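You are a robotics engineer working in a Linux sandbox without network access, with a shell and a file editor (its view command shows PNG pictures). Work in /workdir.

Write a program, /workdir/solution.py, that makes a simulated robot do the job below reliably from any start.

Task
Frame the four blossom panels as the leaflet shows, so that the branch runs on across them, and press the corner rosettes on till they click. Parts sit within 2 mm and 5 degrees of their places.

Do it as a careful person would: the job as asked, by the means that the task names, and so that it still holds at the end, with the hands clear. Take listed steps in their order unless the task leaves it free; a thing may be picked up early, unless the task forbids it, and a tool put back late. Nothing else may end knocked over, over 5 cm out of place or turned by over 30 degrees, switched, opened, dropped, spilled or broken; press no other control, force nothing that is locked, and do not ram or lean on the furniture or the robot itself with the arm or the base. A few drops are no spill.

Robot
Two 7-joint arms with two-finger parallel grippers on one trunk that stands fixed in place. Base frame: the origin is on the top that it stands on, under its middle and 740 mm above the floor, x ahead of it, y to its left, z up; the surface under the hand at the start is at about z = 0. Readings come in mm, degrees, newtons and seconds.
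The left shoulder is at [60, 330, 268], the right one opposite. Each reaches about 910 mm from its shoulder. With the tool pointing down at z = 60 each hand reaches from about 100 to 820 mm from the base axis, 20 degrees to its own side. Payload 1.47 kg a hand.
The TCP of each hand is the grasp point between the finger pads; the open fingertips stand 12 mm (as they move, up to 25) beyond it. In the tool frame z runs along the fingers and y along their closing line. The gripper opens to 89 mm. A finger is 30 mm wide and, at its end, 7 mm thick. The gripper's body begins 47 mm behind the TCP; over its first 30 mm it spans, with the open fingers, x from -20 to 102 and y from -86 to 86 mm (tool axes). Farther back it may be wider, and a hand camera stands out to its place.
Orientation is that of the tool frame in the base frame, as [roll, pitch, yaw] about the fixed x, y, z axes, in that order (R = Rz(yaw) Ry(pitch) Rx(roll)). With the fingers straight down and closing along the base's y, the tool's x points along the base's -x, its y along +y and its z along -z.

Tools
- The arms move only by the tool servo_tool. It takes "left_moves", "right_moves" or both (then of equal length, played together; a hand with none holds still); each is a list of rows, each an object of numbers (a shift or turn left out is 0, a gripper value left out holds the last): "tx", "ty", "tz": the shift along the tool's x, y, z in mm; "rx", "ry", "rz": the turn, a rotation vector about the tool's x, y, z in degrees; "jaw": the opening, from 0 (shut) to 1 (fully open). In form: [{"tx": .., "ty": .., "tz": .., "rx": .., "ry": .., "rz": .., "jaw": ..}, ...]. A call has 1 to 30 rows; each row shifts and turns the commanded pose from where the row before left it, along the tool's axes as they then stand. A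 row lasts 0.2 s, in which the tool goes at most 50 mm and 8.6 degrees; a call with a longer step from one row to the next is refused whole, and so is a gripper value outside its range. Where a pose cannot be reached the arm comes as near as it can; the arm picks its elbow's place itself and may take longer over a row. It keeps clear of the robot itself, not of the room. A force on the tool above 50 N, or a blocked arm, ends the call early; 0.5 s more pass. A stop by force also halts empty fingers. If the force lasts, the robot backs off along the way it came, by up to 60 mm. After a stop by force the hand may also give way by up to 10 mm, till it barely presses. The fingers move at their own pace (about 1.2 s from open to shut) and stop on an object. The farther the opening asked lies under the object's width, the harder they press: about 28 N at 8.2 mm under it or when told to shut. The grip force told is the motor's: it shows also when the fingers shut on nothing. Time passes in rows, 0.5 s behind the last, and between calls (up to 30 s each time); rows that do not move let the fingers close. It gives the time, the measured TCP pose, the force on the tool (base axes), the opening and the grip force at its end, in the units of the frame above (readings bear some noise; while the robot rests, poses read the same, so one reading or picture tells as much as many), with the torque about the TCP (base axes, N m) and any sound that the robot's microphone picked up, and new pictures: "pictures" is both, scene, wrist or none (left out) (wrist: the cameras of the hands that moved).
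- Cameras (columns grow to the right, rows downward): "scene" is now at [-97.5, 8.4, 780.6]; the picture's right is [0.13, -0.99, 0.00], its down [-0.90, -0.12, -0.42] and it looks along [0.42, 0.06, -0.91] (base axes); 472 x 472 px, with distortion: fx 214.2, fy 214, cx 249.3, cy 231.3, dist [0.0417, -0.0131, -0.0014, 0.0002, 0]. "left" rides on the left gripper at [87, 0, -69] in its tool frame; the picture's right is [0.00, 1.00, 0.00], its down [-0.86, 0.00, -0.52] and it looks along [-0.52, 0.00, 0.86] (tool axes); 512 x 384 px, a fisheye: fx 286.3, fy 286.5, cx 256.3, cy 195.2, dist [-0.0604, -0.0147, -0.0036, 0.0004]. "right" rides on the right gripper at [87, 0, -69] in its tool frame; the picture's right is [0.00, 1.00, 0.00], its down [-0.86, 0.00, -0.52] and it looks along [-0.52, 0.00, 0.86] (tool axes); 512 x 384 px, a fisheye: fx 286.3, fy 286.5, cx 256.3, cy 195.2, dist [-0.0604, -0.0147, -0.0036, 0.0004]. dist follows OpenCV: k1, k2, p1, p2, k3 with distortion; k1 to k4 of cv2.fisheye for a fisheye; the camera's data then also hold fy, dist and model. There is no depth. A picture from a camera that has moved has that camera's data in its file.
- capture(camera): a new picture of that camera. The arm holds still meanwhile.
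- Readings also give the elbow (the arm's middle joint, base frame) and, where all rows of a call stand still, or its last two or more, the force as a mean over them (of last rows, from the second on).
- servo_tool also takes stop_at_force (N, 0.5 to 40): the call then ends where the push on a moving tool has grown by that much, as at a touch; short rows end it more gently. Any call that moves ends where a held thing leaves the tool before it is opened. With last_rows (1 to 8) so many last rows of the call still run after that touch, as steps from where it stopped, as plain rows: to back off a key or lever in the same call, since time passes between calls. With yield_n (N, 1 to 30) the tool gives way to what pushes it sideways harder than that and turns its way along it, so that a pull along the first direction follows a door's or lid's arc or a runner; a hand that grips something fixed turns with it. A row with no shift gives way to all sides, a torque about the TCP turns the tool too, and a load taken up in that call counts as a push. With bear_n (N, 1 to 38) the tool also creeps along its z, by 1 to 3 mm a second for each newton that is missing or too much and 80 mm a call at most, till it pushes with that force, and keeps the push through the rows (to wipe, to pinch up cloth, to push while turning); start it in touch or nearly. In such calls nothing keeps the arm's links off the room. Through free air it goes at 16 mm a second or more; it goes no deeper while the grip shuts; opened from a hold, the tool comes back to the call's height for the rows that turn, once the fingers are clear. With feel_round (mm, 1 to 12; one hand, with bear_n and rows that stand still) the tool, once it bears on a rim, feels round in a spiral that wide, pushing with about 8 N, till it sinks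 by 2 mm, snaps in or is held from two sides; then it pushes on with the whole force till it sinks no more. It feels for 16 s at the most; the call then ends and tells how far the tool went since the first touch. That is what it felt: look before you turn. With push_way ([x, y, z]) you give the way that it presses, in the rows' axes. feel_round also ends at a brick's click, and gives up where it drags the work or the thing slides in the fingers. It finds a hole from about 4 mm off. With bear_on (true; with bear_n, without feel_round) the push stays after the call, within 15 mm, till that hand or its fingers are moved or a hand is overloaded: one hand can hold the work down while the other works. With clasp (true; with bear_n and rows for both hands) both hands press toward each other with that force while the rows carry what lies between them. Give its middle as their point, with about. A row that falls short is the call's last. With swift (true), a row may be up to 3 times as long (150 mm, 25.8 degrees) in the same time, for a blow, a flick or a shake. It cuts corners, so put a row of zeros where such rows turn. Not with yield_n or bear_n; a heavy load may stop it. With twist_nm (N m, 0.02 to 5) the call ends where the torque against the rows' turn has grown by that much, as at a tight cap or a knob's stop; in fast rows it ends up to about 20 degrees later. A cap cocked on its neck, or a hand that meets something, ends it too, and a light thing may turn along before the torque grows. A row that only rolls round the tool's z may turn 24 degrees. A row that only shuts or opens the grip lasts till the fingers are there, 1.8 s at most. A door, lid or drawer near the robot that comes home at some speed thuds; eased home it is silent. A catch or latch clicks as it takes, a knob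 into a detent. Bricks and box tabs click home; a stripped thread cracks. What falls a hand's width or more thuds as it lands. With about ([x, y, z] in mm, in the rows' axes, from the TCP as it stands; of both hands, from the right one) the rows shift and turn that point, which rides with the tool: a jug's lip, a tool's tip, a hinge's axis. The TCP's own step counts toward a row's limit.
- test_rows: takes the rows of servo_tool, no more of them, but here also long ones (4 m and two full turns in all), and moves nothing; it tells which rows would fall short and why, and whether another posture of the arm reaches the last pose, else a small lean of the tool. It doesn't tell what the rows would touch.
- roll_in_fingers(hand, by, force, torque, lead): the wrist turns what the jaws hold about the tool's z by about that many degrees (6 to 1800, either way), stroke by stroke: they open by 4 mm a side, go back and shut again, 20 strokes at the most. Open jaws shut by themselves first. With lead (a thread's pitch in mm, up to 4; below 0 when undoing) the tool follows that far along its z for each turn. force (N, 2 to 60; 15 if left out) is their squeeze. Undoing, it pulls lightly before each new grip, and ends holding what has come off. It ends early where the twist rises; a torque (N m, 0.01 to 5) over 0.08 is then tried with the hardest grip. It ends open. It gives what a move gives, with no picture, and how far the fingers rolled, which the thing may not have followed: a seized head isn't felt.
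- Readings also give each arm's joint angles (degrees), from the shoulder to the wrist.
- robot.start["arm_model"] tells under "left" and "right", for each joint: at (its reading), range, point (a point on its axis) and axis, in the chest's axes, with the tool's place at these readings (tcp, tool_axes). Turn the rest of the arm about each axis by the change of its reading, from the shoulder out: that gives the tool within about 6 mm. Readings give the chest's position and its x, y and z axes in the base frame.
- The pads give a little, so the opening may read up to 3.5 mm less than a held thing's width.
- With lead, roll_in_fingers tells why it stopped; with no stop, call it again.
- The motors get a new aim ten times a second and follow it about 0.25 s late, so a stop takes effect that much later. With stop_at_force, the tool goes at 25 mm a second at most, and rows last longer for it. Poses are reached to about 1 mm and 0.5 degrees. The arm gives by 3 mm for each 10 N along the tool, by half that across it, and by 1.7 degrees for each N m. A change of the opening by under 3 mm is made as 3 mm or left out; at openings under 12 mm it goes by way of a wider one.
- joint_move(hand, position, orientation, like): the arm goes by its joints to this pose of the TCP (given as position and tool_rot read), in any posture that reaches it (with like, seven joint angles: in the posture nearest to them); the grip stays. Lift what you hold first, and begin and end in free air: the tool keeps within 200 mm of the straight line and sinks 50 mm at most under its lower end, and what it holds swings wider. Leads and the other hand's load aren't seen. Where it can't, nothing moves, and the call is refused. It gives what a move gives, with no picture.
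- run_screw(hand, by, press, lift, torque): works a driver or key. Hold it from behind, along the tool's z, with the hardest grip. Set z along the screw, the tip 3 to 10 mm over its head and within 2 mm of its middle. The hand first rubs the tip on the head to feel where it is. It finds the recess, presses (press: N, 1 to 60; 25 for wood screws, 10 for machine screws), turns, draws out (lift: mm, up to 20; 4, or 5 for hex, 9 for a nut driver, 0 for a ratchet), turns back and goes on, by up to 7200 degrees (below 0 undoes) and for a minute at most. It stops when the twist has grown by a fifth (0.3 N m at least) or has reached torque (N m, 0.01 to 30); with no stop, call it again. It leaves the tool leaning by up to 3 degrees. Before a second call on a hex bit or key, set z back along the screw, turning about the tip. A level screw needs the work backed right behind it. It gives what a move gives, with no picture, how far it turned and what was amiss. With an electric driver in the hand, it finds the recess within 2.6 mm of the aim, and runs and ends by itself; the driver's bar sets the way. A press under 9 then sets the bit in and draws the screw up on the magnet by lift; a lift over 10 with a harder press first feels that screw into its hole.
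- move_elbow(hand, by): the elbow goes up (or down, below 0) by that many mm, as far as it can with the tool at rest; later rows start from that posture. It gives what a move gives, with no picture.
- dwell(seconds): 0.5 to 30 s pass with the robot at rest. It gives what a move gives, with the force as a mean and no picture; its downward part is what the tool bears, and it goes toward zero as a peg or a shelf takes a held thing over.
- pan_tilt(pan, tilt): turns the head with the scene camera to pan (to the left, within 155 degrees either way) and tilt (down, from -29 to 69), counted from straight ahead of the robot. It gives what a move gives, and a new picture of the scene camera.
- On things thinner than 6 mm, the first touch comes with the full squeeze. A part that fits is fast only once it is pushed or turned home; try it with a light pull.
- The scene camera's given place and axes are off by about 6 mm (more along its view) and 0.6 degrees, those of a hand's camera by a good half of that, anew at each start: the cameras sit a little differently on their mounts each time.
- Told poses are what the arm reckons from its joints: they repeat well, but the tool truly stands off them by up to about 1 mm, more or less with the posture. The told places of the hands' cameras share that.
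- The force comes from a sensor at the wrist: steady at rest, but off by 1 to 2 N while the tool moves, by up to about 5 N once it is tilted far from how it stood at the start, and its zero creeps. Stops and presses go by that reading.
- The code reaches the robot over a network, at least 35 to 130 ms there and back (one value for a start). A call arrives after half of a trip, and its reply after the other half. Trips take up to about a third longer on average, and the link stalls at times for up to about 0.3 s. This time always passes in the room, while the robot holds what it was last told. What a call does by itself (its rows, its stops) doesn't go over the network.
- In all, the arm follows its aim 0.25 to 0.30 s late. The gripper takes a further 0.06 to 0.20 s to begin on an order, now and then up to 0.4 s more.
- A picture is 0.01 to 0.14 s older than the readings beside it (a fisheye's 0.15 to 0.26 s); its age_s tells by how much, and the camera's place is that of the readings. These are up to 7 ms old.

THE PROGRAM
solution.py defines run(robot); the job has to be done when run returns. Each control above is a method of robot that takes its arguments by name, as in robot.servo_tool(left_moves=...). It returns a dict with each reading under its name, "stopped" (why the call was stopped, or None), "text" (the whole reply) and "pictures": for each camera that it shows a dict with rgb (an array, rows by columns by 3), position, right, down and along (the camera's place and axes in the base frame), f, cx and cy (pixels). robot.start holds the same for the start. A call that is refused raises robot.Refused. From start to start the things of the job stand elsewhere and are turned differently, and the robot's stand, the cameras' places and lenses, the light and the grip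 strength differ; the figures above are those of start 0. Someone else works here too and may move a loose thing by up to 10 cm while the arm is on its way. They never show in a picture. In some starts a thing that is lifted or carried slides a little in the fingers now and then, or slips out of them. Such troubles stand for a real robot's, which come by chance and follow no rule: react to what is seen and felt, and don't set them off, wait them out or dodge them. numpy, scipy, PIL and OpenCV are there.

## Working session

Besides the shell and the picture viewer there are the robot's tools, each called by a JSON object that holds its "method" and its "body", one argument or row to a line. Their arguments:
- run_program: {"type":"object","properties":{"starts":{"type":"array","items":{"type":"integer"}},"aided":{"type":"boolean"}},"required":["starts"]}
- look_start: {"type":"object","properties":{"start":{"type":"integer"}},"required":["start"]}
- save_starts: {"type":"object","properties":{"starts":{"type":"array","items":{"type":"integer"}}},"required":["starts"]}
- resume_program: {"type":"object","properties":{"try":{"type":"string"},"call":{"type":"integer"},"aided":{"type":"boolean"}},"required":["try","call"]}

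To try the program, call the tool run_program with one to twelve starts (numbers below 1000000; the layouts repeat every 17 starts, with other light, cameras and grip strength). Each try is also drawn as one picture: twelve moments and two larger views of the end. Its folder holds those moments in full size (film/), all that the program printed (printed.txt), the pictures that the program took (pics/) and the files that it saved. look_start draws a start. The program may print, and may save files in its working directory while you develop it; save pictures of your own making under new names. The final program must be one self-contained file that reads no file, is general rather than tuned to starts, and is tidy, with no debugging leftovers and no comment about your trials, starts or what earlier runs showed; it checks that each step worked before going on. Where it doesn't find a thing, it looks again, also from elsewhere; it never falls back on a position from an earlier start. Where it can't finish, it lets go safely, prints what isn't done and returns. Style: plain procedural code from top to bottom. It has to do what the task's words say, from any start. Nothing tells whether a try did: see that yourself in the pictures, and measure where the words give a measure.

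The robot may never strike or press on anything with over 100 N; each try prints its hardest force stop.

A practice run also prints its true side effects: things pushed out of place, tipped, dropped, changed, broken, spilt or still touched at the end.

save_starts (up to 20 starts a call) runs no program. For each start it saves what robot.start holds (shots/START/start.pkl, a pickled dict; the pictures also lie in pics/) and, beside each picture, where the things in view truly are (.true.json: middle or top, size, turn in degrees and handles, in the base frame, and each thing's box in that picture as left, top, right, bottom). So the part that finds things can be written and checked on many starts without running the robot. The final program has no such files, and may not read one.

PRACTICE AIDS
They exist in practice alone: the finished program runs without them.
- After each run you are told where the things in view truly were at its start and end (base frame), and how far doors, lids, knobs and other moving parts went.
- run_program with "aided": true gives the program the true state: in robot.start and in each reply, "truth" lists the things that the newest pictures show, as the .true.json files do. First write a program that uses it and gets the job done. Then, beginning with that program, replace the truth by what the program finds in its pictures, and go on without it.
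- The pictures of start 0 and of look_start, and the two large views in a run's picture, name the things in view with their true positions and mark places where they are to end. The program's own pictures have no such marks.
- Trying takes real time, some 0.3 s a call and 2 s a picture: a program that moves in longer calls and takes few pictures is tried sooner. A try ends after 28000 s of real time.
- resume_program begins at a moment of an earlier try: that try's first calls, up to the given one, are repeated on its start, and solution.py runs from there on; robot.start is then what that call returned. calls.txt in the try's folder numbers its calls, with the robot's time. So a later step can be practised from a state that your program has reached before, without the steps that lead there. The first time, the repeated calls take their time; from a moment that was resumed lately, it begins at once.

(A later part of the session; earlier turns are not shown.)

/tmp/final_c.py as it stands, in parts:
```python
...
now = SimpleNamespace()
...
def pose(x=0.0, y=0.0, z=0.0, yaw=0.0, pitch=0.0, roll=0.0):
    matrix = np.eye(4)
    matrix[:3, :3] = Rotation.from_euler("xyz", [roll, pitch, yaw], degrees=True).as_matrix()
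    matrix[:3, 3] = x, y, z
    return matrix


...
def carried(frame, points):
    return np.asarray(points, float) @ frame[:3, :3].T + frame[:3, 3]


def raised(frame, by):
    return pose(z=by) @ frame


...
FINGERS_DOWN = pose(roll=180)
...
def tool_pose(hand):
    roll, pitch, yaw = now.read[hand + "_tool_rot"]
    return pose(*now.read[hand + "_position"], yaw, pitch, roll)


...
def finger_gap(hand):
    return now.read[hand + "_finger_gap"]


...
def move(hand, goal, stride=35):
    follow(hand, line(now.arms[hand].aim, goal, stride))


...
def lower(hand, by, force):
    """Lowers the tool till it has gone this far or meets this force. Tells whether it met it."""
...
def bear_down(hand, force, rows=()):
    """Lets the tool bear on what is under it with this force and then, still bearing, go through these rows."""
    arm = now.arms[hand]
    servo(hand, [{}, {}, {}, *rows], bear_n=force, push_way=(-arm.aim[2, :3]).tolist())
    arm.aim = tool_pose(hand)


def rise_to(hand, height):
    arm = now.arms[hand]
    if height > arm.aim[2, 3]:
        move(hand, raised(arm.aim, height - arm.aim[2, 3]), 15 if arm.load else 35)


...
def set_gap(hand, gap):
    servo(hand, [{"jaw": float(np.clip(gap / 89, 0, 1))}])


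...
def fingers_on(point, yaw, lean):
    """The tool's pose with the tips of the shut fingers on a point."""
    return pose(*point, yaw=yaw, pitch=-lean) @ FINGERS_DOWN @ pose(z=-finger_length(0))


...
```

```bash
cd /workdir && cat src/a_base.py src/d_arm.py
```

```text
"""Frames the four blossom panels: panels, long mouldings, short mouldings, rosettes.

Lengths are in mm and angles in degrees. A pose is a 4 x 4 matrix. A part's own frame has its
origin in the middle of its underside and x along its length.
"""
from contextlib import suppress
from itertools import islice, product
from types import SimpleNamespace

import cv2
import numpy as np
from numpy.linalg import inv, norm
from scipy.ndimage import gaussian_filter1d, map_coordinates
from scipy.spatial.transform import Rotation

HANDS = ("left", "right")
OTHER = {"left": "right", "right": "left"}
OUTWARD = {"left": 1, "right": -1}

# What the program knows at present: the last readings, the arms and the things on the table.
now = SimpleNamespace()


class Trouble(Exception):
    """A step did not work out."""


# ---------------------------------------------------------------- poses and solids

def pose(x=0.0, y=0.0, z=0.0, yaw=0.0, pitch=0.0, roll=0.0):
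    matrix = np.eye(4)
    matrix[:3, :3] = Rotation.from_euler("xyz", [roll, pitch, yaw], degrees=True).as_matrix()
    matrix[:3, 3] = x, y, z
    return matrix


def from_step(step):
    """The pose for a shift and a rotation vector."""
    matrix = np.eye(4)
    matrix[:3, :3] = cv2.Rodrigues(np.radians(step[3:6]))[0]
    matrix[:3, 3] = step[:3]
    return matrix


def step_between(start, end):
    """Shift and rotation vector from one pose to another, in the axes of the first."""
    change = inv(start) @ end
    return np.r_[change[:3, 3], Rotation.from_matrix(change[:3, :3]).as_rotvec(degrees=True)]


def carried(frame, points):
    return np.asarray(points, float) @ frame[:3, :3].T + frame[:3, 3]


def raised(frame, by):
    return pose(z=by) @ frame


def yaw_of(frame):
    return np.degrees(np.arctan2(frame[1, 0], frame[0, 0]))


def wrapped(angle):
    return (angle + 180) % 360 - 180


def unit(vectors):
    return vectors / (norm(vectors, axis=-1, keepdims=True) + 1e-12)


def prism(outline, low, high):
    """An upright convex prism, as ten planes (outward normal and offset), some of them repeated."""
    outline = np.asarray(outline, float)
    along = unit(np.roll(outline, -1, 0) - outline)
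    normals = np.c_[along[:, 1], -along[:, 0]]
    sides = np.c_[normals, np.zeros(len(outline)), -(normals * outline).sum(1)]
    return np.resize(np.vstack([sides, [0, 0, 1, -high], [0, 0, -1, low]]), (10, 4))


def oblong(x0, x1, y0, y1):
    (x0, x1), (y0, y1) = sorted((x0, x1)), sorted((y0, y1))
    return [(x0, y0), (x1, y0), (x1, y1), (x0, y1)]


def octagon(radius, x=0.0, y=0.0):
    """An octagon with flats toward x and y; the radius is that of its corners."""
    angles = np.radians(np.arange(22.5, 360, 45))
    return np.c_[x + radius * np.cos(angles), y + radius * np.sin(angles)]


def solids_at(frame, prisms):
    return np.array([prism(*shape) for shape in prisms]).reshape(-1, 10, 4) @ inv(frame)


def distance_to(solids, points):
    """Roughly how far each point is from the nearest solid; never more than it truly is."""
    return (np.tensordot(points, solids[..., :3], (-1, -1)) + solids[..., 3]).max(-1).min(-1, initial=np.inf)


def ray_lengths(solids, eye, rays):
    """How far each ray goes till it meets each solid (infinite where it misses)."""
    rate = np.tensordot(rays, solids[..., :3], (-1, -1)) + 1e-12
    reach = -(solids[..., :3] @ eye + solids[..., 3]) / rate
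    enter = np.where(rate < 0, reach, 0).max(-1)
    leave = np.where(rate > 0, reach, np.inf).min(-1)
    return np.where(enter < leave, enter, np.inf)


# ---------------------------------------------------------------- the kit

POCKET = (46.6, 140.6)
POCKET_X = (-93, -31, 31, 93)
POCKET_FLOOR, BOARD_TOP, FRAME_TOP, PEG_TOP, ROSETTE_TOP = 9, 12, 32, 40, 47
PEG_X, PEG_Y = 134, 88
CORNERS = list(product((-PEG_X, PEG_X), (-PEG_Y, PEG_Y)))

# The leaflet's picture: the panels from left to right, with the middles of their blossoms.
BLOSSOMS = {
    "white": [(54, -12), (15.5, 3)],
    "pink": [(33, -8), (0.5, 10), (-58, -8)],
    "red": [(62, 8), (44, -10), (-19, 7), (-44, -10)],
    "blue": [(39, 9), (-7, -8), (-27, 11), (-48, -8), (-67, 8)],
}

# Each kind of thing as prisms (outline, low, high), and its length and width.
PRISMS = {
    "panel": [(oblong(-70, 70, -23, 23), 0, 15.7)],
    "long": [(oblong(-121.5, 121.5, -12, 12), 0, 17.7)]
            + [(oblong(s * 121, s * 146, -12, 12), 0, 10) for s in (-1, 1)],
    "short": [(oblong(-76, 76, -12, 12), 0, 17.7)]
             + [(oblong(s * 75.5, s * 100, -12, 12), 10, 20) for s in (-1, 1)],
    "rosette": [(octagon(13.4), 0, 8), (octagon(11.3), 7.5, 11)],
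    "board": [(oblong(-146, 146, -100, 100), 0, POCKET_FLOOR)]
             + [(oblong(-146, 146, s * 71.5, s * 100), 8, BOARD_TOP) for s in (-1, 1)]
             + [(oblong(s * 117.5, s * 146, -99, 99), 8, BOARD_TOP) for s in (-1, 1)]
             + [(oblong(x - 6.5, x + 6.5, -99, 99), 8, BOARD_TOP) for x in (-62, 0, 62)],
}
# What is not gold on a part: the blossoms and a rosette's jewel.
TRIM = {name: [(octagon(11.8, *middle), 15, 18.5) for middle in middles] for name, middles in BLOSSOMS.items()}
TRIM["rosette"] = [(octagon(5), 10, 14.5)]
FLUTES = {"long": [(oblong(-115, 115, -8, 8), 15, 21)], "short": [(oblong(-70, 70, -8, 8), 15, 21)]}
PEGS = [(octagon(4.5, x, y), BOARD_TOP, PEG_TOP) for x, y in CORNERS]
SIZE = {"panel": (140, 46), "long": (292, 24), "short": (200, 24), "rosette": (24, 24),
        "board": (292, 200), "leaflet": (420, 193)}
THICKNESS = {"panel": 15.7, "long": 20, "short": 20, "rosette": 11}
LEAFLET_HEIGHT = 265

# The parts in the leaflet's order, and how many there are of each.
COUNT = {"panel": 4, "long": 2, "short": 2, "rosette": 4}


# ---------------------------------------------------------------- the arms and the room round them

FINGERS_DOWN = pose(roll=180)
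SURVEY_HEIGHT = 330
POST = [(octagon(46), 0, 55), (oblong(-30, 70, -29, 29), 55, 108)]
# A load is filled out with balls of this radius, and catches on an arm's foot within this much of its axis.
LOAD_RADIUS, FOOT_RADIUS = 15, 72


def finger_length(gap):
    """How far the fingertips stand beyond the TCP at this opening."""
    return np.interp(gap, [0, 24, 36, 46.5, 67, 89], [24.4, 25.2, 24.6, 23.3, 19.5, 12.3])


def hand_balls(gap):
    """Balls (x, y, z, radius) in the tool frame that fill out the hand."""
    balls = [(0, 0, -132, 54), (0, 0, -180, 48), (0, 0, -235, 50), (90, 0, -72, 27), (58, 0, -98, 28)]
    for side in (-1, 1):
        balls += [(x, side * (gap / 2 + 4), finger_length(gap) - 7, 7) for x in (-9, 9)]
        balls += [(0, side * (gap / 2 + 6), -15, 17), (0, side * (35 + 0.35 * gap), -60, 20), (0, side * 18, -64, 22)]
        balls += [(x, side * 26, -94, 26) for x in (-15, 15)]
    return np.array(balls, float)


def load_balls(kind, grip):
    """Balls in the tool frame that fill out a part held with this grip."""
    length, width = SIZE[kind]
    along = np.linspace(10 - length / 2, length / 2 - 10, length // 20 + 1)
    centres = carried(grip, [(x, y, 10) for x in along for y in {12 - width / 2, width / 2 - 12}])
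    return np.c_[centres, np.full(len(centres), LOAD_RADIUS)]


def set_up_arm(hand):
    model = now.robot.start["arm_model"][hand]
    chest = np.array(now.read["chest position"], float)
    points, axes = np.array(model["point"]) + chest, unit(np.array(model["axis"], float))
    twists = np.zeros((7, 4, 4))
    twists[:, :3, :3] = np.cross(np.eye(3), axes[:, None])
    twists[:, :3, 3] = np.cross(points, axes)
    home = np.eye(4)
    home[:3, :3] = Rotation.from_matrix(np.array(model["tool_axes"]).T).as_matrix()
    home[:3, 3] = model["tcp"] + chest
    return SimpleNamespace(
        points=points, axes=axes, twists=twists, home=home, zero=np.array(model["at"]),
        limits=np.array(model["range"]), foot=points[0, :2], aim=tool_pose(hand),
        mount=CAMERA_MOUNT, table_tint=table_tint(now.robot.start["pictures"][hand]),
        parked=False, load=None, grip=None, tried=[], way_back=[])


def arm_at(hand, joints):
    """The tool's pose and the joints' points and axes at these joint angles."""
    arm = now.arms[hand]
    turn = np.radians(joints - arm.zero)[:, None, None]
    frames = np.eye(4) + np.sin(turn) * arm.twists + (1 - np.cos(turn)) * (arm.twists @ arm.twists)
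    for i in range(1, 7):
        frames[i] = frames[i - 1] @ frames[i]
    points = np.einsum("nij,nj->ni", frames[:, :3, :3], arm.points) + frames[:, :3, 3]
    return frames[6] @ arm.home, points, np.einsum("nij,nj->ni", frames[:, :3, :3], arm.axes)


def joints_along(hand, joints, path, spare=0, free=np.ones(7)):
    """The angles with which the free joints would follow a path, or None where they could not."""
    limits, track = now.arms[hand].limits, []
    for goal in path:
        for _ in range(8):
            tool, points, axes = arm_at(hand, joints)
            turn = cv2.Rodrigues(goal[:3, :3] @ tool[:3, :3].T)[0].ravel()
            error = np.r_[(goal[:3, 3] - tool[:3, 3]) / 300, turn]
            if norm(error) < 0.004:
                break
            rates = np.c_[np.cross(axes, tool[:3, 3] - points) / 300, axes] * free[:, None]
            joints = joints + np.degrees(rates @ np.linalg.solve(rates.T @ rates + 1e-3 * np.eye(6), error))
        else:
            return None
        stretched = joints[3] < 25 + spare or abs(joints[5]) < 12 + spare
        if stretched or min((joints - limits[:, 0]).min(), (limits[:, 1] - joints).min()) < 3 + spare:
            return None
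        track.append(joints)
    return track


def link_balls(hand, joints):
    """Balls in the base frame that fill out the arm from above the shoulder to the wrist."""
    shoulder, elbow, wrist, flange = arm_at(hand, joints)[1][[1, 3, 5, 6]]
    centres = [shoulder + (elbow - shoulder) * s for s in (0.7, 1)]
    centres += [elbow + (wrist - elbow) * s for s in (0.2, 0.4, 0.6, 0.8, 1)] + [flange]
    return np.c_[centres, [60, 80, 80, 70, 60, 60, 60, 50]]


def balls_at(frame, balls):
    return np.c_[carried(frame, balls[:, :3]), balls[:, 3]]


def room_solids():
    """The walls round the table, taken a little nearer than they seem, and the robot's own stand."""
    x, y = np.array(now.table_size) / 2
    walls = [oblong(-3000, 3000, y - 12, 3000)] + [oblong(s * (x + 250), s * 3000, -3000, 3000) for s in (-1, 1)]
    solids = [solids_at(now.table, [(wall, -1000, 2000) for wall in walls]), solids_at(np.eye(4), POST),
              solids_at(pose(4, pitch=-7.5), [(octagon(28), 100, 900)])]
    solids += [solids_at(pose(*arm.foot), [(octagon(68), 0, 13), (octagon(51), 0, 320)]) for arm in now.arms.values()]
    return np.vstack(solids)


def leaflet_solid(frame):
    length, depth = SIZE["leaflet"]
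    gable = [(-depth / 2, 0), (depth / 2, 0), (4, LEAFLET_HEIGHT), (-4, LEAFLET_HEIGHT)]
    return solids_at(frame @ pose(yaw=90, roll=90), [(gable, -length / 2, length / 2)])


def clearance(hand, path, balls, track=None, other_arm=True):
    """The least gap on a path to what stands fixed; given the joints' track, also that of the arm's links."""
    links = np.reshape([link_balls(hand, joints) for joints in track or []], (-1, 4))
    own = np.vstack([balls_at(tool, balls) for tool in path] + [links])
    load, other = own[own[:, 3] == LOAD_RADIUS], OTHER[hand]
    theirs = np.array([[*now.arms[other].foot, 268, 128]])
    if track and other_arm:
        theirs = np.vstack([theirs, link_balls(other, joint_angles(other)), balls_at(tool_pose(other), hand_balls(89))])
    gaps = [(norm(own[:, None, :3] - theirs[:, :3], axis=2) - theirs[:, 3]).min(1) - own[:, 3],
            distance_to(now.tall, own[:, :3]) - own[:, 3], links[:, 2] - links[:, 3] - FRAME_TOP]
    gaps += [norm(load[:, :2] - arm.foot, axis=1) - FOOT_RADIUS - LOAD_RADIUS for arm in now.arms.values()]
    return np.concatenate(gaps).min() + now.daring


def to_polar(hand, tool):
    """A tool pose as seen from the arm's foot: radius, bearing, height, wrist turn, pitch, roll."""
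    x, y = tool[:2, 3] - now.arms[hand].foot
    bearing = np.degrees(np.arctan2(y, x))
    roll, pitch, yaw = Rotation.from_matrix((tool @ FINGERS_DOWN)[:3, :3]).as_euler("xyz", degrees=True)
    return np.array([np.hypot(x, y), bearing, tool[2, 3], wrapped(yaw - bearing), pitch, roll])


def from_polar(hand, polar):
    radius, bearing, height, turn, pitch, roll = polar
    x, y = now.arms[hand].foot + radius * np.array([np.cos(np.radians(bearing)), np.sin(np.radians(bearing))])
    return pose(x, y, height, bearing + turn, pitch, roll) @ FINGERS_DOWN


def line(start, end, stride=35):
    """The poses on the straight way to `end`, one for each row."""
    step = step_between(start, end)
    count = int(max(norm(step[:3]) / stride, norm(step[3:]) / 7)) + 1
    return [start @ from_step(step * i / count) for i in range(1, count + 1)]


def arc(hand, start, end):
    """The poses on the way round the arm's foot between two polar poses, one for each row."""
    radius, bearing, height, turn, pitch, roll = end - start
    length = norm([radius, np.radians(bearing) * max(start[0], end[0]), height])
    count = int(max(length / 40, (np.hypot(bearing + turn, pitch) + abs(roll)) / 8)) + 1
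    return [from_polar(hand, start + (end - start) * i / count) for i in range(1, count + 1)]


def upright(hand, tool):
    """The joint angles for a tool pose with the elbow straight up; None where there are none."""
    _, bearing, _, turn, _, _ = to_polar(hand, tool)
    joints = np.array([-OUTWARD[hand] * bearing, 0, 0, 130, 0, 50, OUTWARD[hand] * np.clip(turn, -160, 160)])
    track = joints_along(hand, joints, line(arm_at(hand, joints)[0], tool, 60), free=np.arange(7) != 2)
    return track and track[-1]


def lifted(polar, height):
    """A polar pose raised toward this height, as far as the arm's length allows."""
    ceiling = np.sqrt(max(675 ** 2 - polar[0] ** 2, 0))
    return np.r_[polar[:2], max(polar[2], min(height, ceiling)), polar[3:]]


def ways(hand, joints, start, end, loaded):
    """Ways from one pose to another, each a list of legs: up, across, down.

    The plainest come first, but a load is rather carried round a thing than over it."""
    first, last = to_polar(hand, start), to_polar(hand, end)
    wrist = OUTWARD[hand] * joints[6]
    first[3] = wrist + wrapped(first[3] - wrist)
    middle = (first[1] + last[1]) / 2
    turning_places = [None] + [(radius, bearing) for radius in (420, 320, 510, 245)
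                               for bearing in (middle, first[1], last[1])]
    top = max(first[2], last[2])
    choices = product(turning_places, dict.fromkeys((top, 0, max(top, 200), max(top, 380))))
    for place, height in sorted(choices, key=lambda choice: loaded * max(choice[1], top)):
        up, down = lifted(first, height), lifted(last, height)
        stops = [up, down]
        if place is not None:
            stops[1:1] = [np.r_[place, max(height, stop[2]), stop[3:]] for stop in (up, down)]
        across = [tool for a, b in zip(stops, stops[1:]) for tool in arc(hand, a, b)]
        rise = [arc(hand, first, up)] if up[2] > first[2] + 1 else []
        fall = [arc(hand, down, last)] if down[2] > last[2] + 1 else []
        yield rise + [across] + fall


def free_ways(hand, joints, start, end, balls, spare=0):
    """The ways that are free and in reach by the model, each with the joint angles at its end.

    With `spare`, they keep that many more mm from obstacles and degrees from the joints' limits."""
    if clearance(hand, [end], balls) < 1 + spare:
        return
    margin = min(16, clearance(hand, [start, end], balls) - 6) + spare
    link_margin = min(margin, min(2, clearance(hand, [start], balls, [joints]) - 6) + spare)
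    tries = 0
    for legs in ways(hand, joints, start, end, LOAD_RADIUS in balls[:, 3]):
        path = sum(legs, [])
        if clearance(hand, path, balls) < margin:
            continue
        track = joints_along(hand, joints, path, spare)
        if track is not None and clearance(hand, path, balls, track) >= link_margin:
            yield legs, track[-1]
        tries += 1
        if tries == (10 if spare else 30):
            return


# ---------------------------------------------------------------- moving

def tool_pose(hand):
    roll, pitch, yaw = now.read[hand + "_tool_rot"]
    return pose(*now.read[hand + "_position"], yaw, pitch, roll)


def joint_angles(hand):
    return np.array(now.read[hand + "_joint angles"], float)


def finger_gap(hand):
    return now.read[hand + "_finger_gap"]


def rows_for(start, path):
    names = ("tx", "ty", "tz", "rx", "ry", "rz")
    return [dict(zip(names, step_between(a, b).tolist())) for a, b in zip([start] + path, path)]


def servo(hand, rows, **options):
    now.read = now.robot.servo_tool(**{hand + "_moves": rows}, **options)


def in_reach(hand, legs):
    """Asks the robot whether it could follow these legs."""
    stride = -(-sum(map(len, legs)) // (30 - len(legs)))
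    path = [tool for leg in legs for tool in leg[::-stride][::-1]]
    rows = rows_for(now.arms[hand].aim, path)
    return "fall short" not in now.robot.test_rows(**{hand + "_moves": rows})["text"]


def follow(hand, path):
    """Moves the tool through free air along these poses. Where it falls short, its aim is what it reached."""
    arm = now.arms[hand]
    arm.parked = False
    for i in range(0, len(path), 30):
        piece = path[i:i + 30]
        servo(hand, rows_for(arm.aim, piece))
        miss = step_between(piece[-1], tool_pose(hand))
        short = norm(miss[:3]) > 5 or norm(miss[3:]) > 2
        arm.aim = tool_pose(hand) if short or now.read["stopped"] else piece[-1]
        if now.read["stopped"]:
            raise Trouble(now.read["stopped"])


def move(hand, goal, stride=35):
    follow(hand, line(now.arms[hand].aim, goal, stride))


def feel(hand, path, force):
    """Moves the tool gently along these poses till it meets this force. Tells whether it did."""
    arm = now.arms[hand]
    servo(hand, rows_for(arm.aim, path), stop_at_force=force)
    stopped = now.read["stopped"]
    arm.aim = tool_pose(hand) if stopped else path[-1]
    if stopped and "as was asked" not in stopped:
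        raise Trouble(stopped)
    return bool(stopped)


def lower(hand, by, force):
    """Lowers the tool till it has gone this far or meets this force. Tells whether it met it."""
    arm = now.arms[hand]
    start = arm.aim
    met = feel(hand, line(start, raised(start, -by), max(1.5, by / 29)), force)
    arm.aim = raised(start, arm.aim[2, 3] - start[2, 3])
    return met


def bear_down(hand, force, rows=()):
    """Lets the tool bear on what is under it with this force and then, still bearing, go through these rows."""
    arm = now.arms[hand]
    servo(hand, [{}, {}, {}, *rows], bear_n=force, push_way=(-arm.aim[2, :3]).tolist())
    arm.aim = tool_pose(hand)


def rise_to(hand, height):
    arm = now.arms[hand]
    if height > arm.aim[2, 3]:
        move(hand, raised(arm.aim, height - arm.aim[2, 3]), 15 if arm.load else 35)


def own_balls(hand):
    arm = now.arms[hand]
    balls = hand_balls(finger_gap(hand))
    return balls if arm.load is None else np.vstack([balls, load_balls(arm.load.kind, arm.grip)])


def travel(hand, goal):
    """Takes the tool to a pose round whatever is in the way. Tells whether it got there."""
    arm = now.arms[hand]
    for legs, _ in islice(free_ways(hand, joint_angles(hand), arm.aim, goal, own_balls(hand)), 8):
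        if in_reach(hand, legs):
            arm.way_back = sum(legs, [arm.aim])[::-1]
            for leg in legs:
                follow(hand, leg)
            arm.aim = arm.aim @ from_step(0.3 * step_between(arm.aim, tool_pose(hand)))
            return norm(step_between(goal, arm.aim)[:3]) < 10
    return False


def set_gap(hand, gap):
    servo(hand, [{"jaw": float(np.clip(gap / 89, 0, 1))}])


def straighten(hand):
    """Undoes the twist that builds up in the arm, so that the elbow is up and no joint runs out."""
    joints = joint_angles(hand)
    flipped = abs(joints[4]) > 100
    if abs(joints[2]) < 20 and not flipped:
        return
    for lift in (0, 40, 90, 160):
        aim = raised(now.arms[hand].aim, lift)
        rise = joints_along(hand, joints, line(now.arms[hand].aim, aim)) if lift else [joints]
        goal = upright(hand, aim)
        if rise is None or goal is None or max(goal[3], abs(goal[6])) > 162:
            return
        if not flipped and (abs(goal[6] - rise[-1][6]) > 120 or lift > 90):
            return
        track = list(np.linspace(rise[-1], goal, 12))
        path = [arm_at(hand, between)[0] for between in track]
        if clearance(hand, path, own_balls(hand), track) > 8 and min(tool[2, 3] for tool in path) > 95:
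            rise_to(hand, aim[2, 3])
            turn = Rotation.from_matrix(aim[:3, :3]).as_euler("xyz", degrees=True)
            with suppress(now.robot.Refused):
                now.read = now.robot.joint_move(
                    hand=hand, position=aim[:3, 3].tolist(), orientation=turn.tolist(), like=goal.tolist())
            return


def roam(hand, goal):
    """Travels with an empty hand, and untwists the arm at both ends of the way."""
    straighten(hand)
    arrived = travel(hand, goal)
    straighten(hand)
    return arrived


def back_out(hand):
    """Takes an empty hand that is hemmed in back along the way it last came by."""
    arm = now.arms[hand]
    way, arm.way_back = arm.way_back, []
    if way:
        set_gap(hand, 0)
        follow(hand, line(arm.aim, way[0]) + way[1:])


def park(hand):
    """Folds an arm up on its own side, out of the other's way."""
    if now.arms[hand].parked:
        return
    daring, now.daring = now.daring, 0
    places = [from_polar(hand, [radius, OUTWARD[hand] * bearing, SURVEY_HEIGHT, 0, 0, 0])
              for bearing, radius in ((70, 270), (40, 260), (15, 260), (0, 260), (-20, 260))]
    for _ in range(2):
        if any(roam(hand, place) for place in places):
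            break
        back_out(hand)
    now.arms[hand].parked, now.daring = True, daring
```

```bash
cd /workdir && ls; d=$(ls -d */073_start260 073_start260 2>/dev/null | head -1); echo $d; ls $d; sed -n 955,1110p $d/calls.txt | cut -c1-170
```

```text
build.sh
dev
pics
runs
shots
solution.py
src
start0
runs/073_start260
calls.txt
film
film.png
pics
printed.txt
solution.py
955 1515.2 s servo_tool
956 1516.4 s servo_tool
957 1518.2 s servo_tool
958 1518.9 s servo_tool
959 1520.1 s servo_tool
960 1520.9 s servo_tool
961 1522.1 s servo_tool
962 1523.8 s servo_tool
963 1524.6 s servo_tool
964 1525.8 s servo_tool
965 1526.6 s servo_tool
966 1527.8 s servo_tool
967 1529.5 s servo_tool
968 1530.3 s servo_tool
969 1531.6 s servo_tool
970 1532.3 s servo_tool
971 1533.5 s servo_tool
972 1535.4 s servo_tool
973 1536.2 s servo_tool
974 1537.9 s servo_tool
975 1539.8 s servo_tool
976 1540.8 s servo_tool
977 1541.6 s servo_tool
978 1543.5 s servo_tool
979 1546.3 s joint_move
980 1546.3 s test_rows
981 1547.1 s servo_tool
982 1547.9 s servo_tool
983 1547.9 s test_rows
984 1548.7 s servo_tool
985 1552.2 s servo_tool
986 1554.7 s servo_tool
987 1557.6 s servo_tool
988 1558.6 s servo_tool
989 1559.4 s servo_tool
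990 1559.5 s test_rows
991 1560.4 s servo_tool
992 1561.2 s servo_tool
993 1561.3 s test_rows
994 1562.1 s servo_tool
995 1565.9 s servo_tool
996 1569.2 s servo_tool
997 1570.2 s servo_tool
998 1570.3 s test_rows
999 1572.9 s servo_tool
1000 1579.4 s servo_tool
1001 1581.4 s joint_move
1002 1583.4 s servo_tool
1003 1583.5 s test_rows
1004 1587.2 s servo_tool
1005 1589.0 s servo_tool
1006 1589.1 s test_rows
1007 1589.9 s servo_tool
1008 1594.3 s servo_tool
1009 1595.2 s servo_tool
1010 1595.5 s test_rows
1011 1595.5 s test_rows
1012 1596.9 s servo_tool
1013 1596.9 s test_rows
1014 1599.1 s servo_tool
1015 1599.9 s servo_tool
1016 1600.9 s servo_tool
1017 1603.8 s joint_move
1018 1604.8 s servo_tool
1019 1605.6 s servo_tool
1020 1606.0 s test_rows
1021 1606.1 s test_rows
1022 1606.9 s servo_tool
1023 1606.9 s test_rows
1024 1608.0 s servo_tool
1025 1608.8 s servo_tool
1026 1609.6 s servo_tool
1027 1609.9 s test_rows
1028 1609.9 s test_rows
1029 1610.7 s servo_tool
1030 1616.7 s servo_tool
1031 1618.1 s servo_tool
1032 1619.7 s servo_tool
1033 1620.5 s servo_tool
1034 1620.6 s test_rows
1035 1622.5 s servo_tool
1036 1623.4 s servo_tool
1037 1625.1 s servo_tool
1038 1625.9 s servo_tool
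1039 1627.2 s servo_tool
1040 1629.2 s servo_tool
1041 1630.0 s servo_tool
1042 1631.8 s servo_tool
1043 1633.8 s servo_tool
1044 1634.8 s servo_tool
1045 1635.6 s servo_tool
1046 1637.7 s servo_tool
1047 1637.8 s test_rows
1048 1638.5 s servo_tool
1049 1639.3 s servo_tool
1050 1639.4 s test_rows
1051 1640.2 s servo_tool
1052 1643.6 s servo_tool
1053 1644.5 s servo_tool
1054 1644.7 s test_rows
1055 1646.5 s servo_tool
1056 1651.5 s servo_tool
1057 1653.2 s joint_move
1058 1653.2 s test_rows
1059 1653.3 s test_rows
1060 1653.5 s test_rows
1061 1653.7 s test_rows
1062 1653.8 s test_rows
1063 1655.2 s servo_tool
1064 1655.2 s test_rows
1065 1660.6 s servo_tool
1066 1662.7 s servo_tool
1067 1663.5 s servo_tool
1068 1664.3 s servo_tool
1069 1664.6 s test_rows
1070 1664.7 s test_rows
1071 1665.5 s servo_tool
1072 1671.5 s servo_tool
1073 1672.9 s servo_tool
1074 1674.5 s servo_tool
1075 1675.3 s servo_tool
1076 1675.4 s test_rows
1077 1676.2 s servo_tool
1078 1680.2 s servo_tool
1079 1681.0 s servo_tool
1080 1682.5 s servo_tool
1081 1683.3 s servo_tool
1082 1684.5 s servo_tool
1083 1685.3 s servo_tool
1084 1686.1 s servo_tool
1085 1686.9 s servo_tool
1086 1687.8 s servo_tool
1087 1689.8 s servo_tool
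1088 1690.6 s servo_tool
1089 1692.3 s servo_tool
1090 1694.4 s servo_tool
1091 1695.6 s servo_tool
1092 1696.3 s servo_tool
1093 1698.3 s servo_tool
1094 1699.8 s joint_move
1095 1699.8 s test_rows
1096 1700.6 s servo_tool
1097 1702.2 s servo_tool
1098 1702.2 s test_rows
1099 1703.2 s servo_tool
1100 1707.0 s servo_tool
1101 1708.0 s servo_tool
1102 1708.1 s test_rows
1103 1708.1 s test_rows
1104 1714.7 s servo_tool
1105 1717.5 s servo_tool
1106 1719.4 s joint_move
```

```bash
cd /workdir && ls runs | tail -30; cat runs/073_start260/printed.txt; cat runs/074*/printed.txt
```

```text
066_start245
066_start246
066_start247
066_start248
066_start252
066_start256
066_start500003
066_start731
066_start80014
066_start9027
066_start99991
067_start252
068_start247
069_start247
070_start252
071_start247
072_start252
073_start257
073_start258
073_start259
073_start260
073_start261
073_start262
073_start263
073_start264
073_start265
073_start266
073_start267
073_start269
074_start260
Trouble: the panel is not where it was
Trouble: stopped in row 7 (right hand): the held thing left the tool; the commanded pose is now the measured one
Trouble: stopped in row 22 (right hand): the held thing left the tool; the commanded pose is now the measured one
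Trouble: stopped in row 11 (left hand): the held thing left the tool; the commanded pose is now the measured one
Trouble: stopped in row 5 (left hand): the held thing left the tool; the commanded pose is now the measured one
71.9
held None 24.8 [0.0, -2.5, 1.1] [238.1, 100.4, 61.6] [([238.0, 101.0, 45.0], 49.0, 1, [37.0, 53.0])]
bear None 24.8 [-1.5, -4.5, 6.1] [238.2, 100.4, 61.5] [([238.0, 101.0, 45.0], 49.0, 1, [37.0, 53.0])]
open None 30.4 [0.3, 0.0, 0.3] [238.1, 100.5, 61.5] [([238.0, 100.0, 41.0], 48.0, 0, [34.0, 49.0])]
up None 30.4 [0.1, 0.1, 0.2] [238.1, 100.1, 99.1] [([238.0, 100.0, 41.0], 48.0, 0, [34.0, 49.0])]
8 None 0.0 [0.3, -0.8, 1.7] [240.0, 100.5, 73.0] [([238.0, 100.0, 41.0], 48.0, 0, [33.0, 49.0])]
18 None 0.0 [-0.8, -1.0, 3.1] [240.1, 100.6, 72.9] [([239.0, 100.0, 41.0], 48.0, 0, [33.0, 49.0])]
25 None 0.0 [-0.7, -1.2, 4.3] [240.4, 100.5, 72.8] [([239.0, 100.0, 41.0], 48.0, 0, [33.0, 49.0])]
33 None 0.0 [-1.0, -1.5, 3.7] [240.2, 100.2, 71.8] [([239.0, 100.0, 40.0], 48.0, 3, [31.0, 49.0])]
40 None 0.0 [-1.4, -2.0, 5.4] [240.5, 100.4, 71.7] [([239.0, 100.0, 40.0], 48.0, 3, [31.0, 49.0])]
up None 0.0 [0.2, 0.1, 0.5] [240.2, 100.9, 100.8] [([239.0, 100.0, 40.0], 48.0, 3, [31.0, 49.0])]
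```

View /workdir/runs/073_start260/film.png

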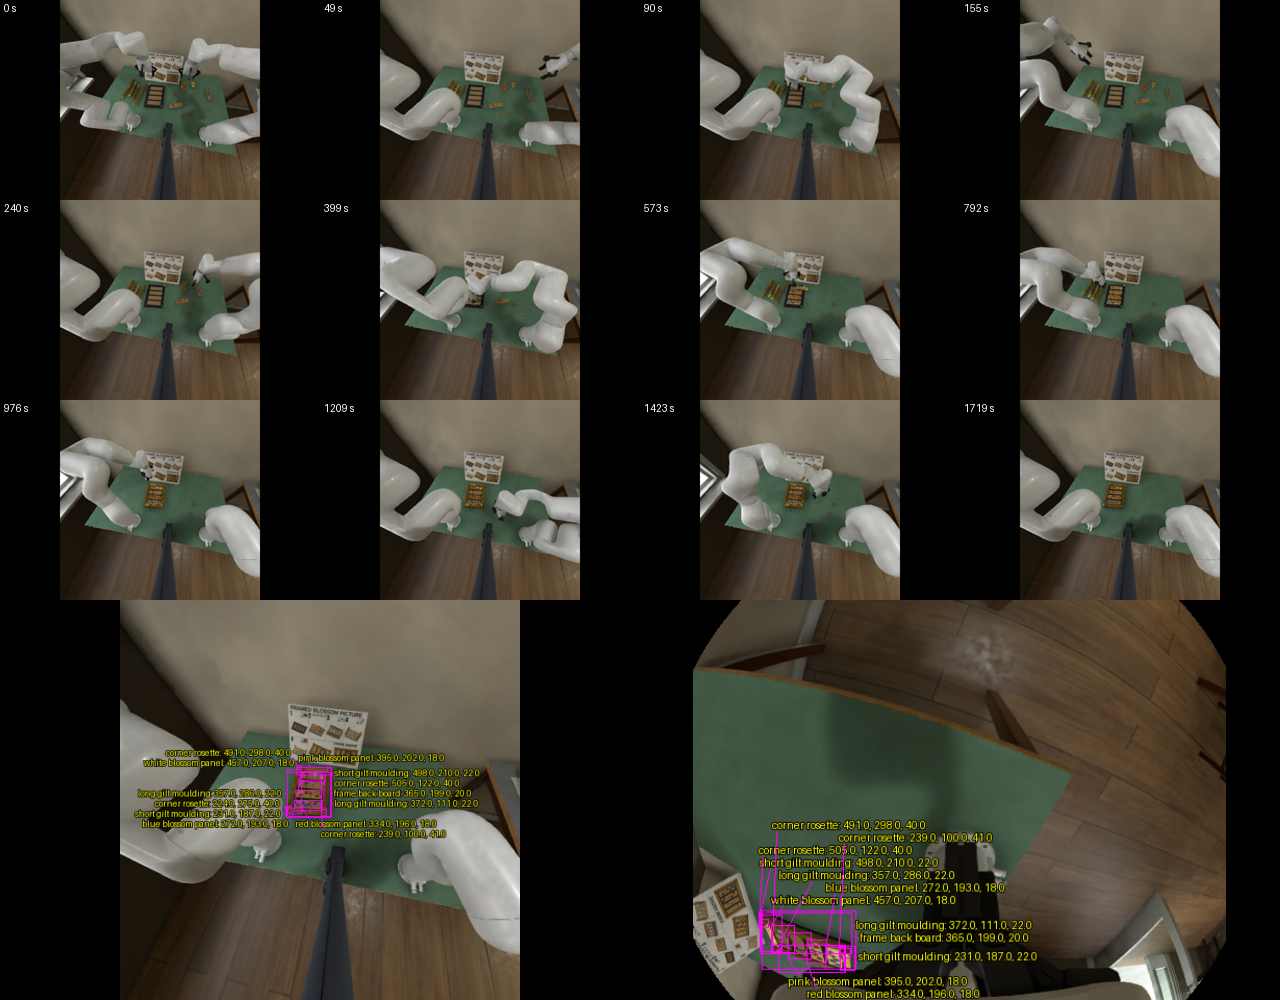

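```bash
cd /workdir && cat > dev/press5.py <<'EOF'


def run(robot):
    now.robot, now.read = robot, robot.start
    hand = "right"
    now.arms = {hand: SimpleNamespace(aim=tool_pose(hand), load=None, parked=False)}
    first = tool_pose(hand)
    def say(what):
        F, gap, at, heard = now.read[hand + "_ft_force"], finger_gap(hand), now.read[hand + "_position"], now.read.get("heard")
        r = robot.capture(camera=hand)
        print(what, heard, gap, F, at)
        for t in r.get("truth", []):
            print("    ", t["name"], t["centre"], t["yaw"], t["tilt"], t["foot_top_z"])
    say("held")
    rise_to(hand, first[2, 3] + 40); say("lifted")
    move(hand, pose(20, -80, 0) @ now.arms[hand].aim)
    lower(hand, 75, 5)
    set_gap(hand, 40)
    rise_to(hand, 120)
    say("put away")
    set_gap(hand, 0)
    board = pose(365, 199, 0, 4.6)
    for name, at in (("short near end", (-134, -66)), ("short mid", (-134, 0)), ("short far end", (-134, 60)), ("long near end", (-105, -88)), ("long mid", (-40, -88))):
        p = carried(board, (*at, 32))
        tool = fingers_on(p, 94.6 if "short" in name else 94.6, 0)
        move(hand, raised(tool, 40))
        move(hand, raised(tool, 6))
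        bear_down(hand, 4); bear_down(hand, 4)
        print(name, now.read[hand + "_position"], now.read[hand + "_ft_force"], tool[2, 3])
        rise_to(hand, tool[2, 3] + 40)
    for yaw, pitch in ((60, 25), (100, 25), (20, 25)):
        p = carried(board, (-134, -88, 32))
        move(hand, pose(*p, yaw) @ pose(pitch=pitch) @ pose(z=50) @ FINGERS_DOWN)
        set_gap(hand, 89)
        robot.capture(camera=hand)
EOF
cat /tmp/final_c.py dev/press5.py > solution.py; grep -n "def fingers_on" -A12 src/e_plan.py; grep -n "def plan_presses" -A25 src/e_plan.py
```

```text
266:def fingers_on(point, yaw, lean):
267-    """The tool's pose with the tips of the shut fingers on a point."""
268-    return pose(*point, yaw=yaw, pitch=-lean) @ FINGERS_DOWN @ pose(z=-finger_length(0))
269-
270-
271-def plan_presses(point):
272-    """Ways in which shut fingers could press on a point, as (cost, hand, path)."""
273-    options = []
274-    for hand, lean in product(HANDS, (0, 10, -10, 20, -20)):
275-        for yaw in (yaw_of(now.arms[hand].aim), *range(0, 360, 30)):
276-            tool = fingers_on(point, yaw, lean)
277-            cost = strain(hand, tool) + abs(lean) / 3 + norm(step_between(now.arms[hand].aim, tool)) / 150
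278-            if np.isfinite(cost) and clearance(hand, [tool], hand_balls(0)) > 4:
271:def plan_presses(point):
272-    """Ways in which shut fingers could press on a point, as (cost, hand, path)."""
273-    options = []
274-    for hand, lean in product(HANDS, (0, 10, -10, 20, -20)):
275-        for yaw in (yaw_of(now.arms[hand].aim), *range(0, 360, 30)):
276-            tool = fingers_on(point, yaw, lean)
277-            cost = strain(hand, tool) + abs(lean) / 3 + norm(step_between(now.arms[hand].aim, tool)) / 150
278-            if np.isfinite(cost) and clearance(hand, [tool], hand_balls(0)) > 4:
279-                options.append((cost, hand, [tool]))
280-    return options
281-
282-
283-def ways_into_the_open(part):
284-    """The shifts along the table after which a part could be taken, each with a cost; the best few."""
285-    things, choices = np.vstack([low_things(part), now.tall]), []
286-    outline = carried(part.pose, EDGES[part.kind][:, 0] * [1, 1, 0] + [0, 0, 8])
287-    for angle, distance in product(np.radians(range(0, 360, 30)), (40, 80)):
288-        shift = pose(distance * np.cos(angle), distance * np.sin(angle))
289-        gaps = [distance_to(things, outline + share * shift[:3, 3]).min() for share in np.linspace(0, 1, 9)]
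290-        if min(gaps) < min(gaps[0], 8) - 1 or inside_edge(carried(shift, outline)).min() < 30:
291-            continue
292-        takes = [(cost, hand, shift @ part.pose @ grasp) for (grasp, cost), hand in product(grasps(part, False), HANDS)]
293-        costs = [cost + strain(hand, tool) for cost, hand, tool in takes if opening_for(hand, part, tool)]
294-        openness = min(gaps[-1], 60) + min(distance_to(now.tall, carried(shift, outline)).min(), 150)
295-        choices.append((min(costs + [30]) - openness / 10, shift))
296-    return sorted(choices, key=lambda choice: choice[0])[:6]
```

{"method": "resume_program", "body": {
  "try": "073_start260",
  "call": 973,
  "aided": true
}}

```text
start 260: the program ran to its end; ended at 1588 s after 43 calls; force stops 0; side effects: none; picture: runs/075_start260/film.png
truly, at the start (base frame, mm): frame back board middle [365.0, 200.0, 20.0], turned -175.0 degrees; white blossom panel middle [615.0, -208.0, 9.0], turned 96.0 degrees; pink blossom panel middle [285.0, -39.0, 9.0], turned -160.0 degrees; red blossom panel middle [534.0, -98.0, 9.0], turned 94.0 degrees; blue blossom panel middle [487.0, -381.0, 9.0], turned 95.0 degrees; long gilt moulding middle [406.0, 528.0, 10.0], turned -6.0 degrees; short gilt moulding middle [366.0, 425.0, 10.0], turned -2.0 degrees; long gilt moulding middle [356.0, 360.0, 10.0], turned -2.0 degrees; short gilt moulding middle [397.0, 469.0, 10.0], turned 0.0 degrees; corner rosette middle [203.0, -300.0, 8.0], turned 91.0 degrees; corner rosette middle [340.0, -227.0, 8.0], turned 11.0 degrees; corner rosette middle [207.0, -119.0, 8.0], turned 35.0 degrees; corner rosette middle [229.0, -186.0, 8.0], turned 45.0 degrees; leaflet middle [666.0, 169.0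, 133.0], turned -90.0 degrees
truly, at the end (base frame, mm): frame back board middle [364.0, 199.0, 20.0], turned -175.0 degrees; white blossom panel middle [457.0, 207.0, 18.0], turned -175.0 degrees; pink blossom panel middle [395.0, 202.0, 18.0], turned -175.0 degrees; red blossom panel middle [334.0, 196.0, 18.0], turned -175.0 degrees; blue blossom panel middle [272.0, 193.0, 18.0], turned -175.0 degrees; long gilt moulding middle [357.0, 286.0, 22.0], turned 5.0 degrees; short gilt moulding middle [498.0, 210.0, 22.0], turned -85.0 degrees; long gilt moulding middle [372.0, 111.0, 22.0], turned 5.0 degrees; short gilt moulding middle [230.0, 187.0, 28.0], turned -85.0 degrees; corner rosette middle [332.0, -69.0, 8.0], turned 151.0 degrees; corner rosette middle [259.0, 22.0, 8.0], turned 48.0 degrees; corner rosette middle [491.0, 298.0, 40.0], turned 93.0 degrees; corner rosette middle [229.0, -186.0, 8.0], turned 45.0 degrees; leaflet middle [666.0, 169.0, 133.0], turned -90.0 degrees
0, 22.0] 5.0 0 [12.0, 32.0]
     short gilt moulding [230.0, 188.0, 28.0] -85.0 3 [12.0, 43.0]
     corner rosette [332.0, -69.0, 8.0] 151.0 0 [0.0, 15.0]
     corner rosette [238.0, 101.0, 45.0] 49.0 1 [37.0, 53.0]
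     corner rosette [491.0, 298.0, 40.0] 93.0 0 [32.0, 48.0]
     leaflet [666.0, 169.0, 133.0] -90.0 0 [0.0, 265.0]
lifted None 24.8 [0.1, 0.2, 0.3] [237.5, 100.5, 101.9]
     frame back board [364.0, 199.0, 20.0] -175.0 0 [0.0, 40.0]
     white blossom panel [457.0, 207.0, 18.0] -175.0 0 [9.0, 28.0]
     pink blossom panel [395.0, 202.0, 18.0] -175.0 0 [9.0, 28.0]
     red blossom panel [334.0, 196.0, 18.0] -175.0 0 [9.0, 28.0]
     blue blossom panel [272.0, 193.0, 18.0] -175.0 0 [9.0, 28.0]
     long gilt moulding [357.0, 286.0, 22.0] 5.0 0 [12.0, 32.0]
     short gilt moulding [498.0, 210.0, 22.0] -85.0 0 [12.0, 32.0]
     long gilt moulding [372.0, 111.0, 22.0] 5.0 0 [12.0, 32.0]
     short gilt moulding [230.0, 188.0, 28.0] -85.0 3 [12.0, 43.0]
     corner rosette [332.0, -69.0, 8.0] 151.0 0 [0.0, 15.0]
     corner rosette [238.0, 101.0, 85.0] 49.0 1 [77.0, 93.0]
     corner rosette [491.0, 298.0, 40.0] 93.0 0 [32.0, 48.0]
     leaflet [666.0, 169.0, 133.0] -90.0 0 [0.0, 265.0]
put away None 39.6 [0.2, 0.1, 0.5] [258.7, 21.6, 120.5]
     frame back board [364.0, 199.0, 20.0] -175.0 0 [0.0, 40.0]
     white blossom panel [457.0, 207.0, 18.0] -175.0 0 [9.0, 28.0]
     pink blossom panel [395.0, 202.0, 18.0] -175.0 0 [9.0, 28.0]
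     red blossom panel [334.0, 196.0, 18.0] -175.0 0 [9.0, 28.0]
     blue blossom panel [272.0, 193.0, 18.0] -175.0 0 [9.0, 28.0]
     long gilt moulding [357.0, 286.0, 22.0] 5.0 0 [12.0, 32.0]
     short gilt moulding [498.0, 210.0, 22.0] -85.0 0 [12.0, 32.0]
     long gilt moulding [372.0, 111.0, 22.0] 5.0 0 [12.0, 32.0]
     short gilt moulding [230.0, 188.0, 28.0] -85.0 3 [12.0, 43.0]
     corner rosette [332.0, -69.0, 8.0] 151.0 0 [0.0, 15.0]
     corner rosette [259.0, 22.0, 8.0] 48.0 0 [0.0, 15.0]
     corner rosette [491.0, 298.0, 40.0] 93.0 0 [32.0, 48.0]
     corner rosette [229.0, -186.0, 8.0] 45.0 0 [0.0, 15.0]
     leaflet [666.0, 169.0, 133.0] -90.0 0 [0.0, 265.0]
short near end [237.0, 124.5, 58.7] [1.5, 0.0, 3.0] 56.39999999999999
short mid [231.0, 188.4, 62.4] [0.3, -0.5, 3.6] 56.39999999999999
short far end [226.5, 249.2, 66.4] [-0.1, 1.2, 4.9] 56.39999999999999
long near end [266.8, 100.9, 56.0] [-0.6, -2.0, 5.1] 56.39999999999999
long mid [332.4, 108.1, 55.9] [-0.9, -1.6, 4.7] 56.39999999999999
```

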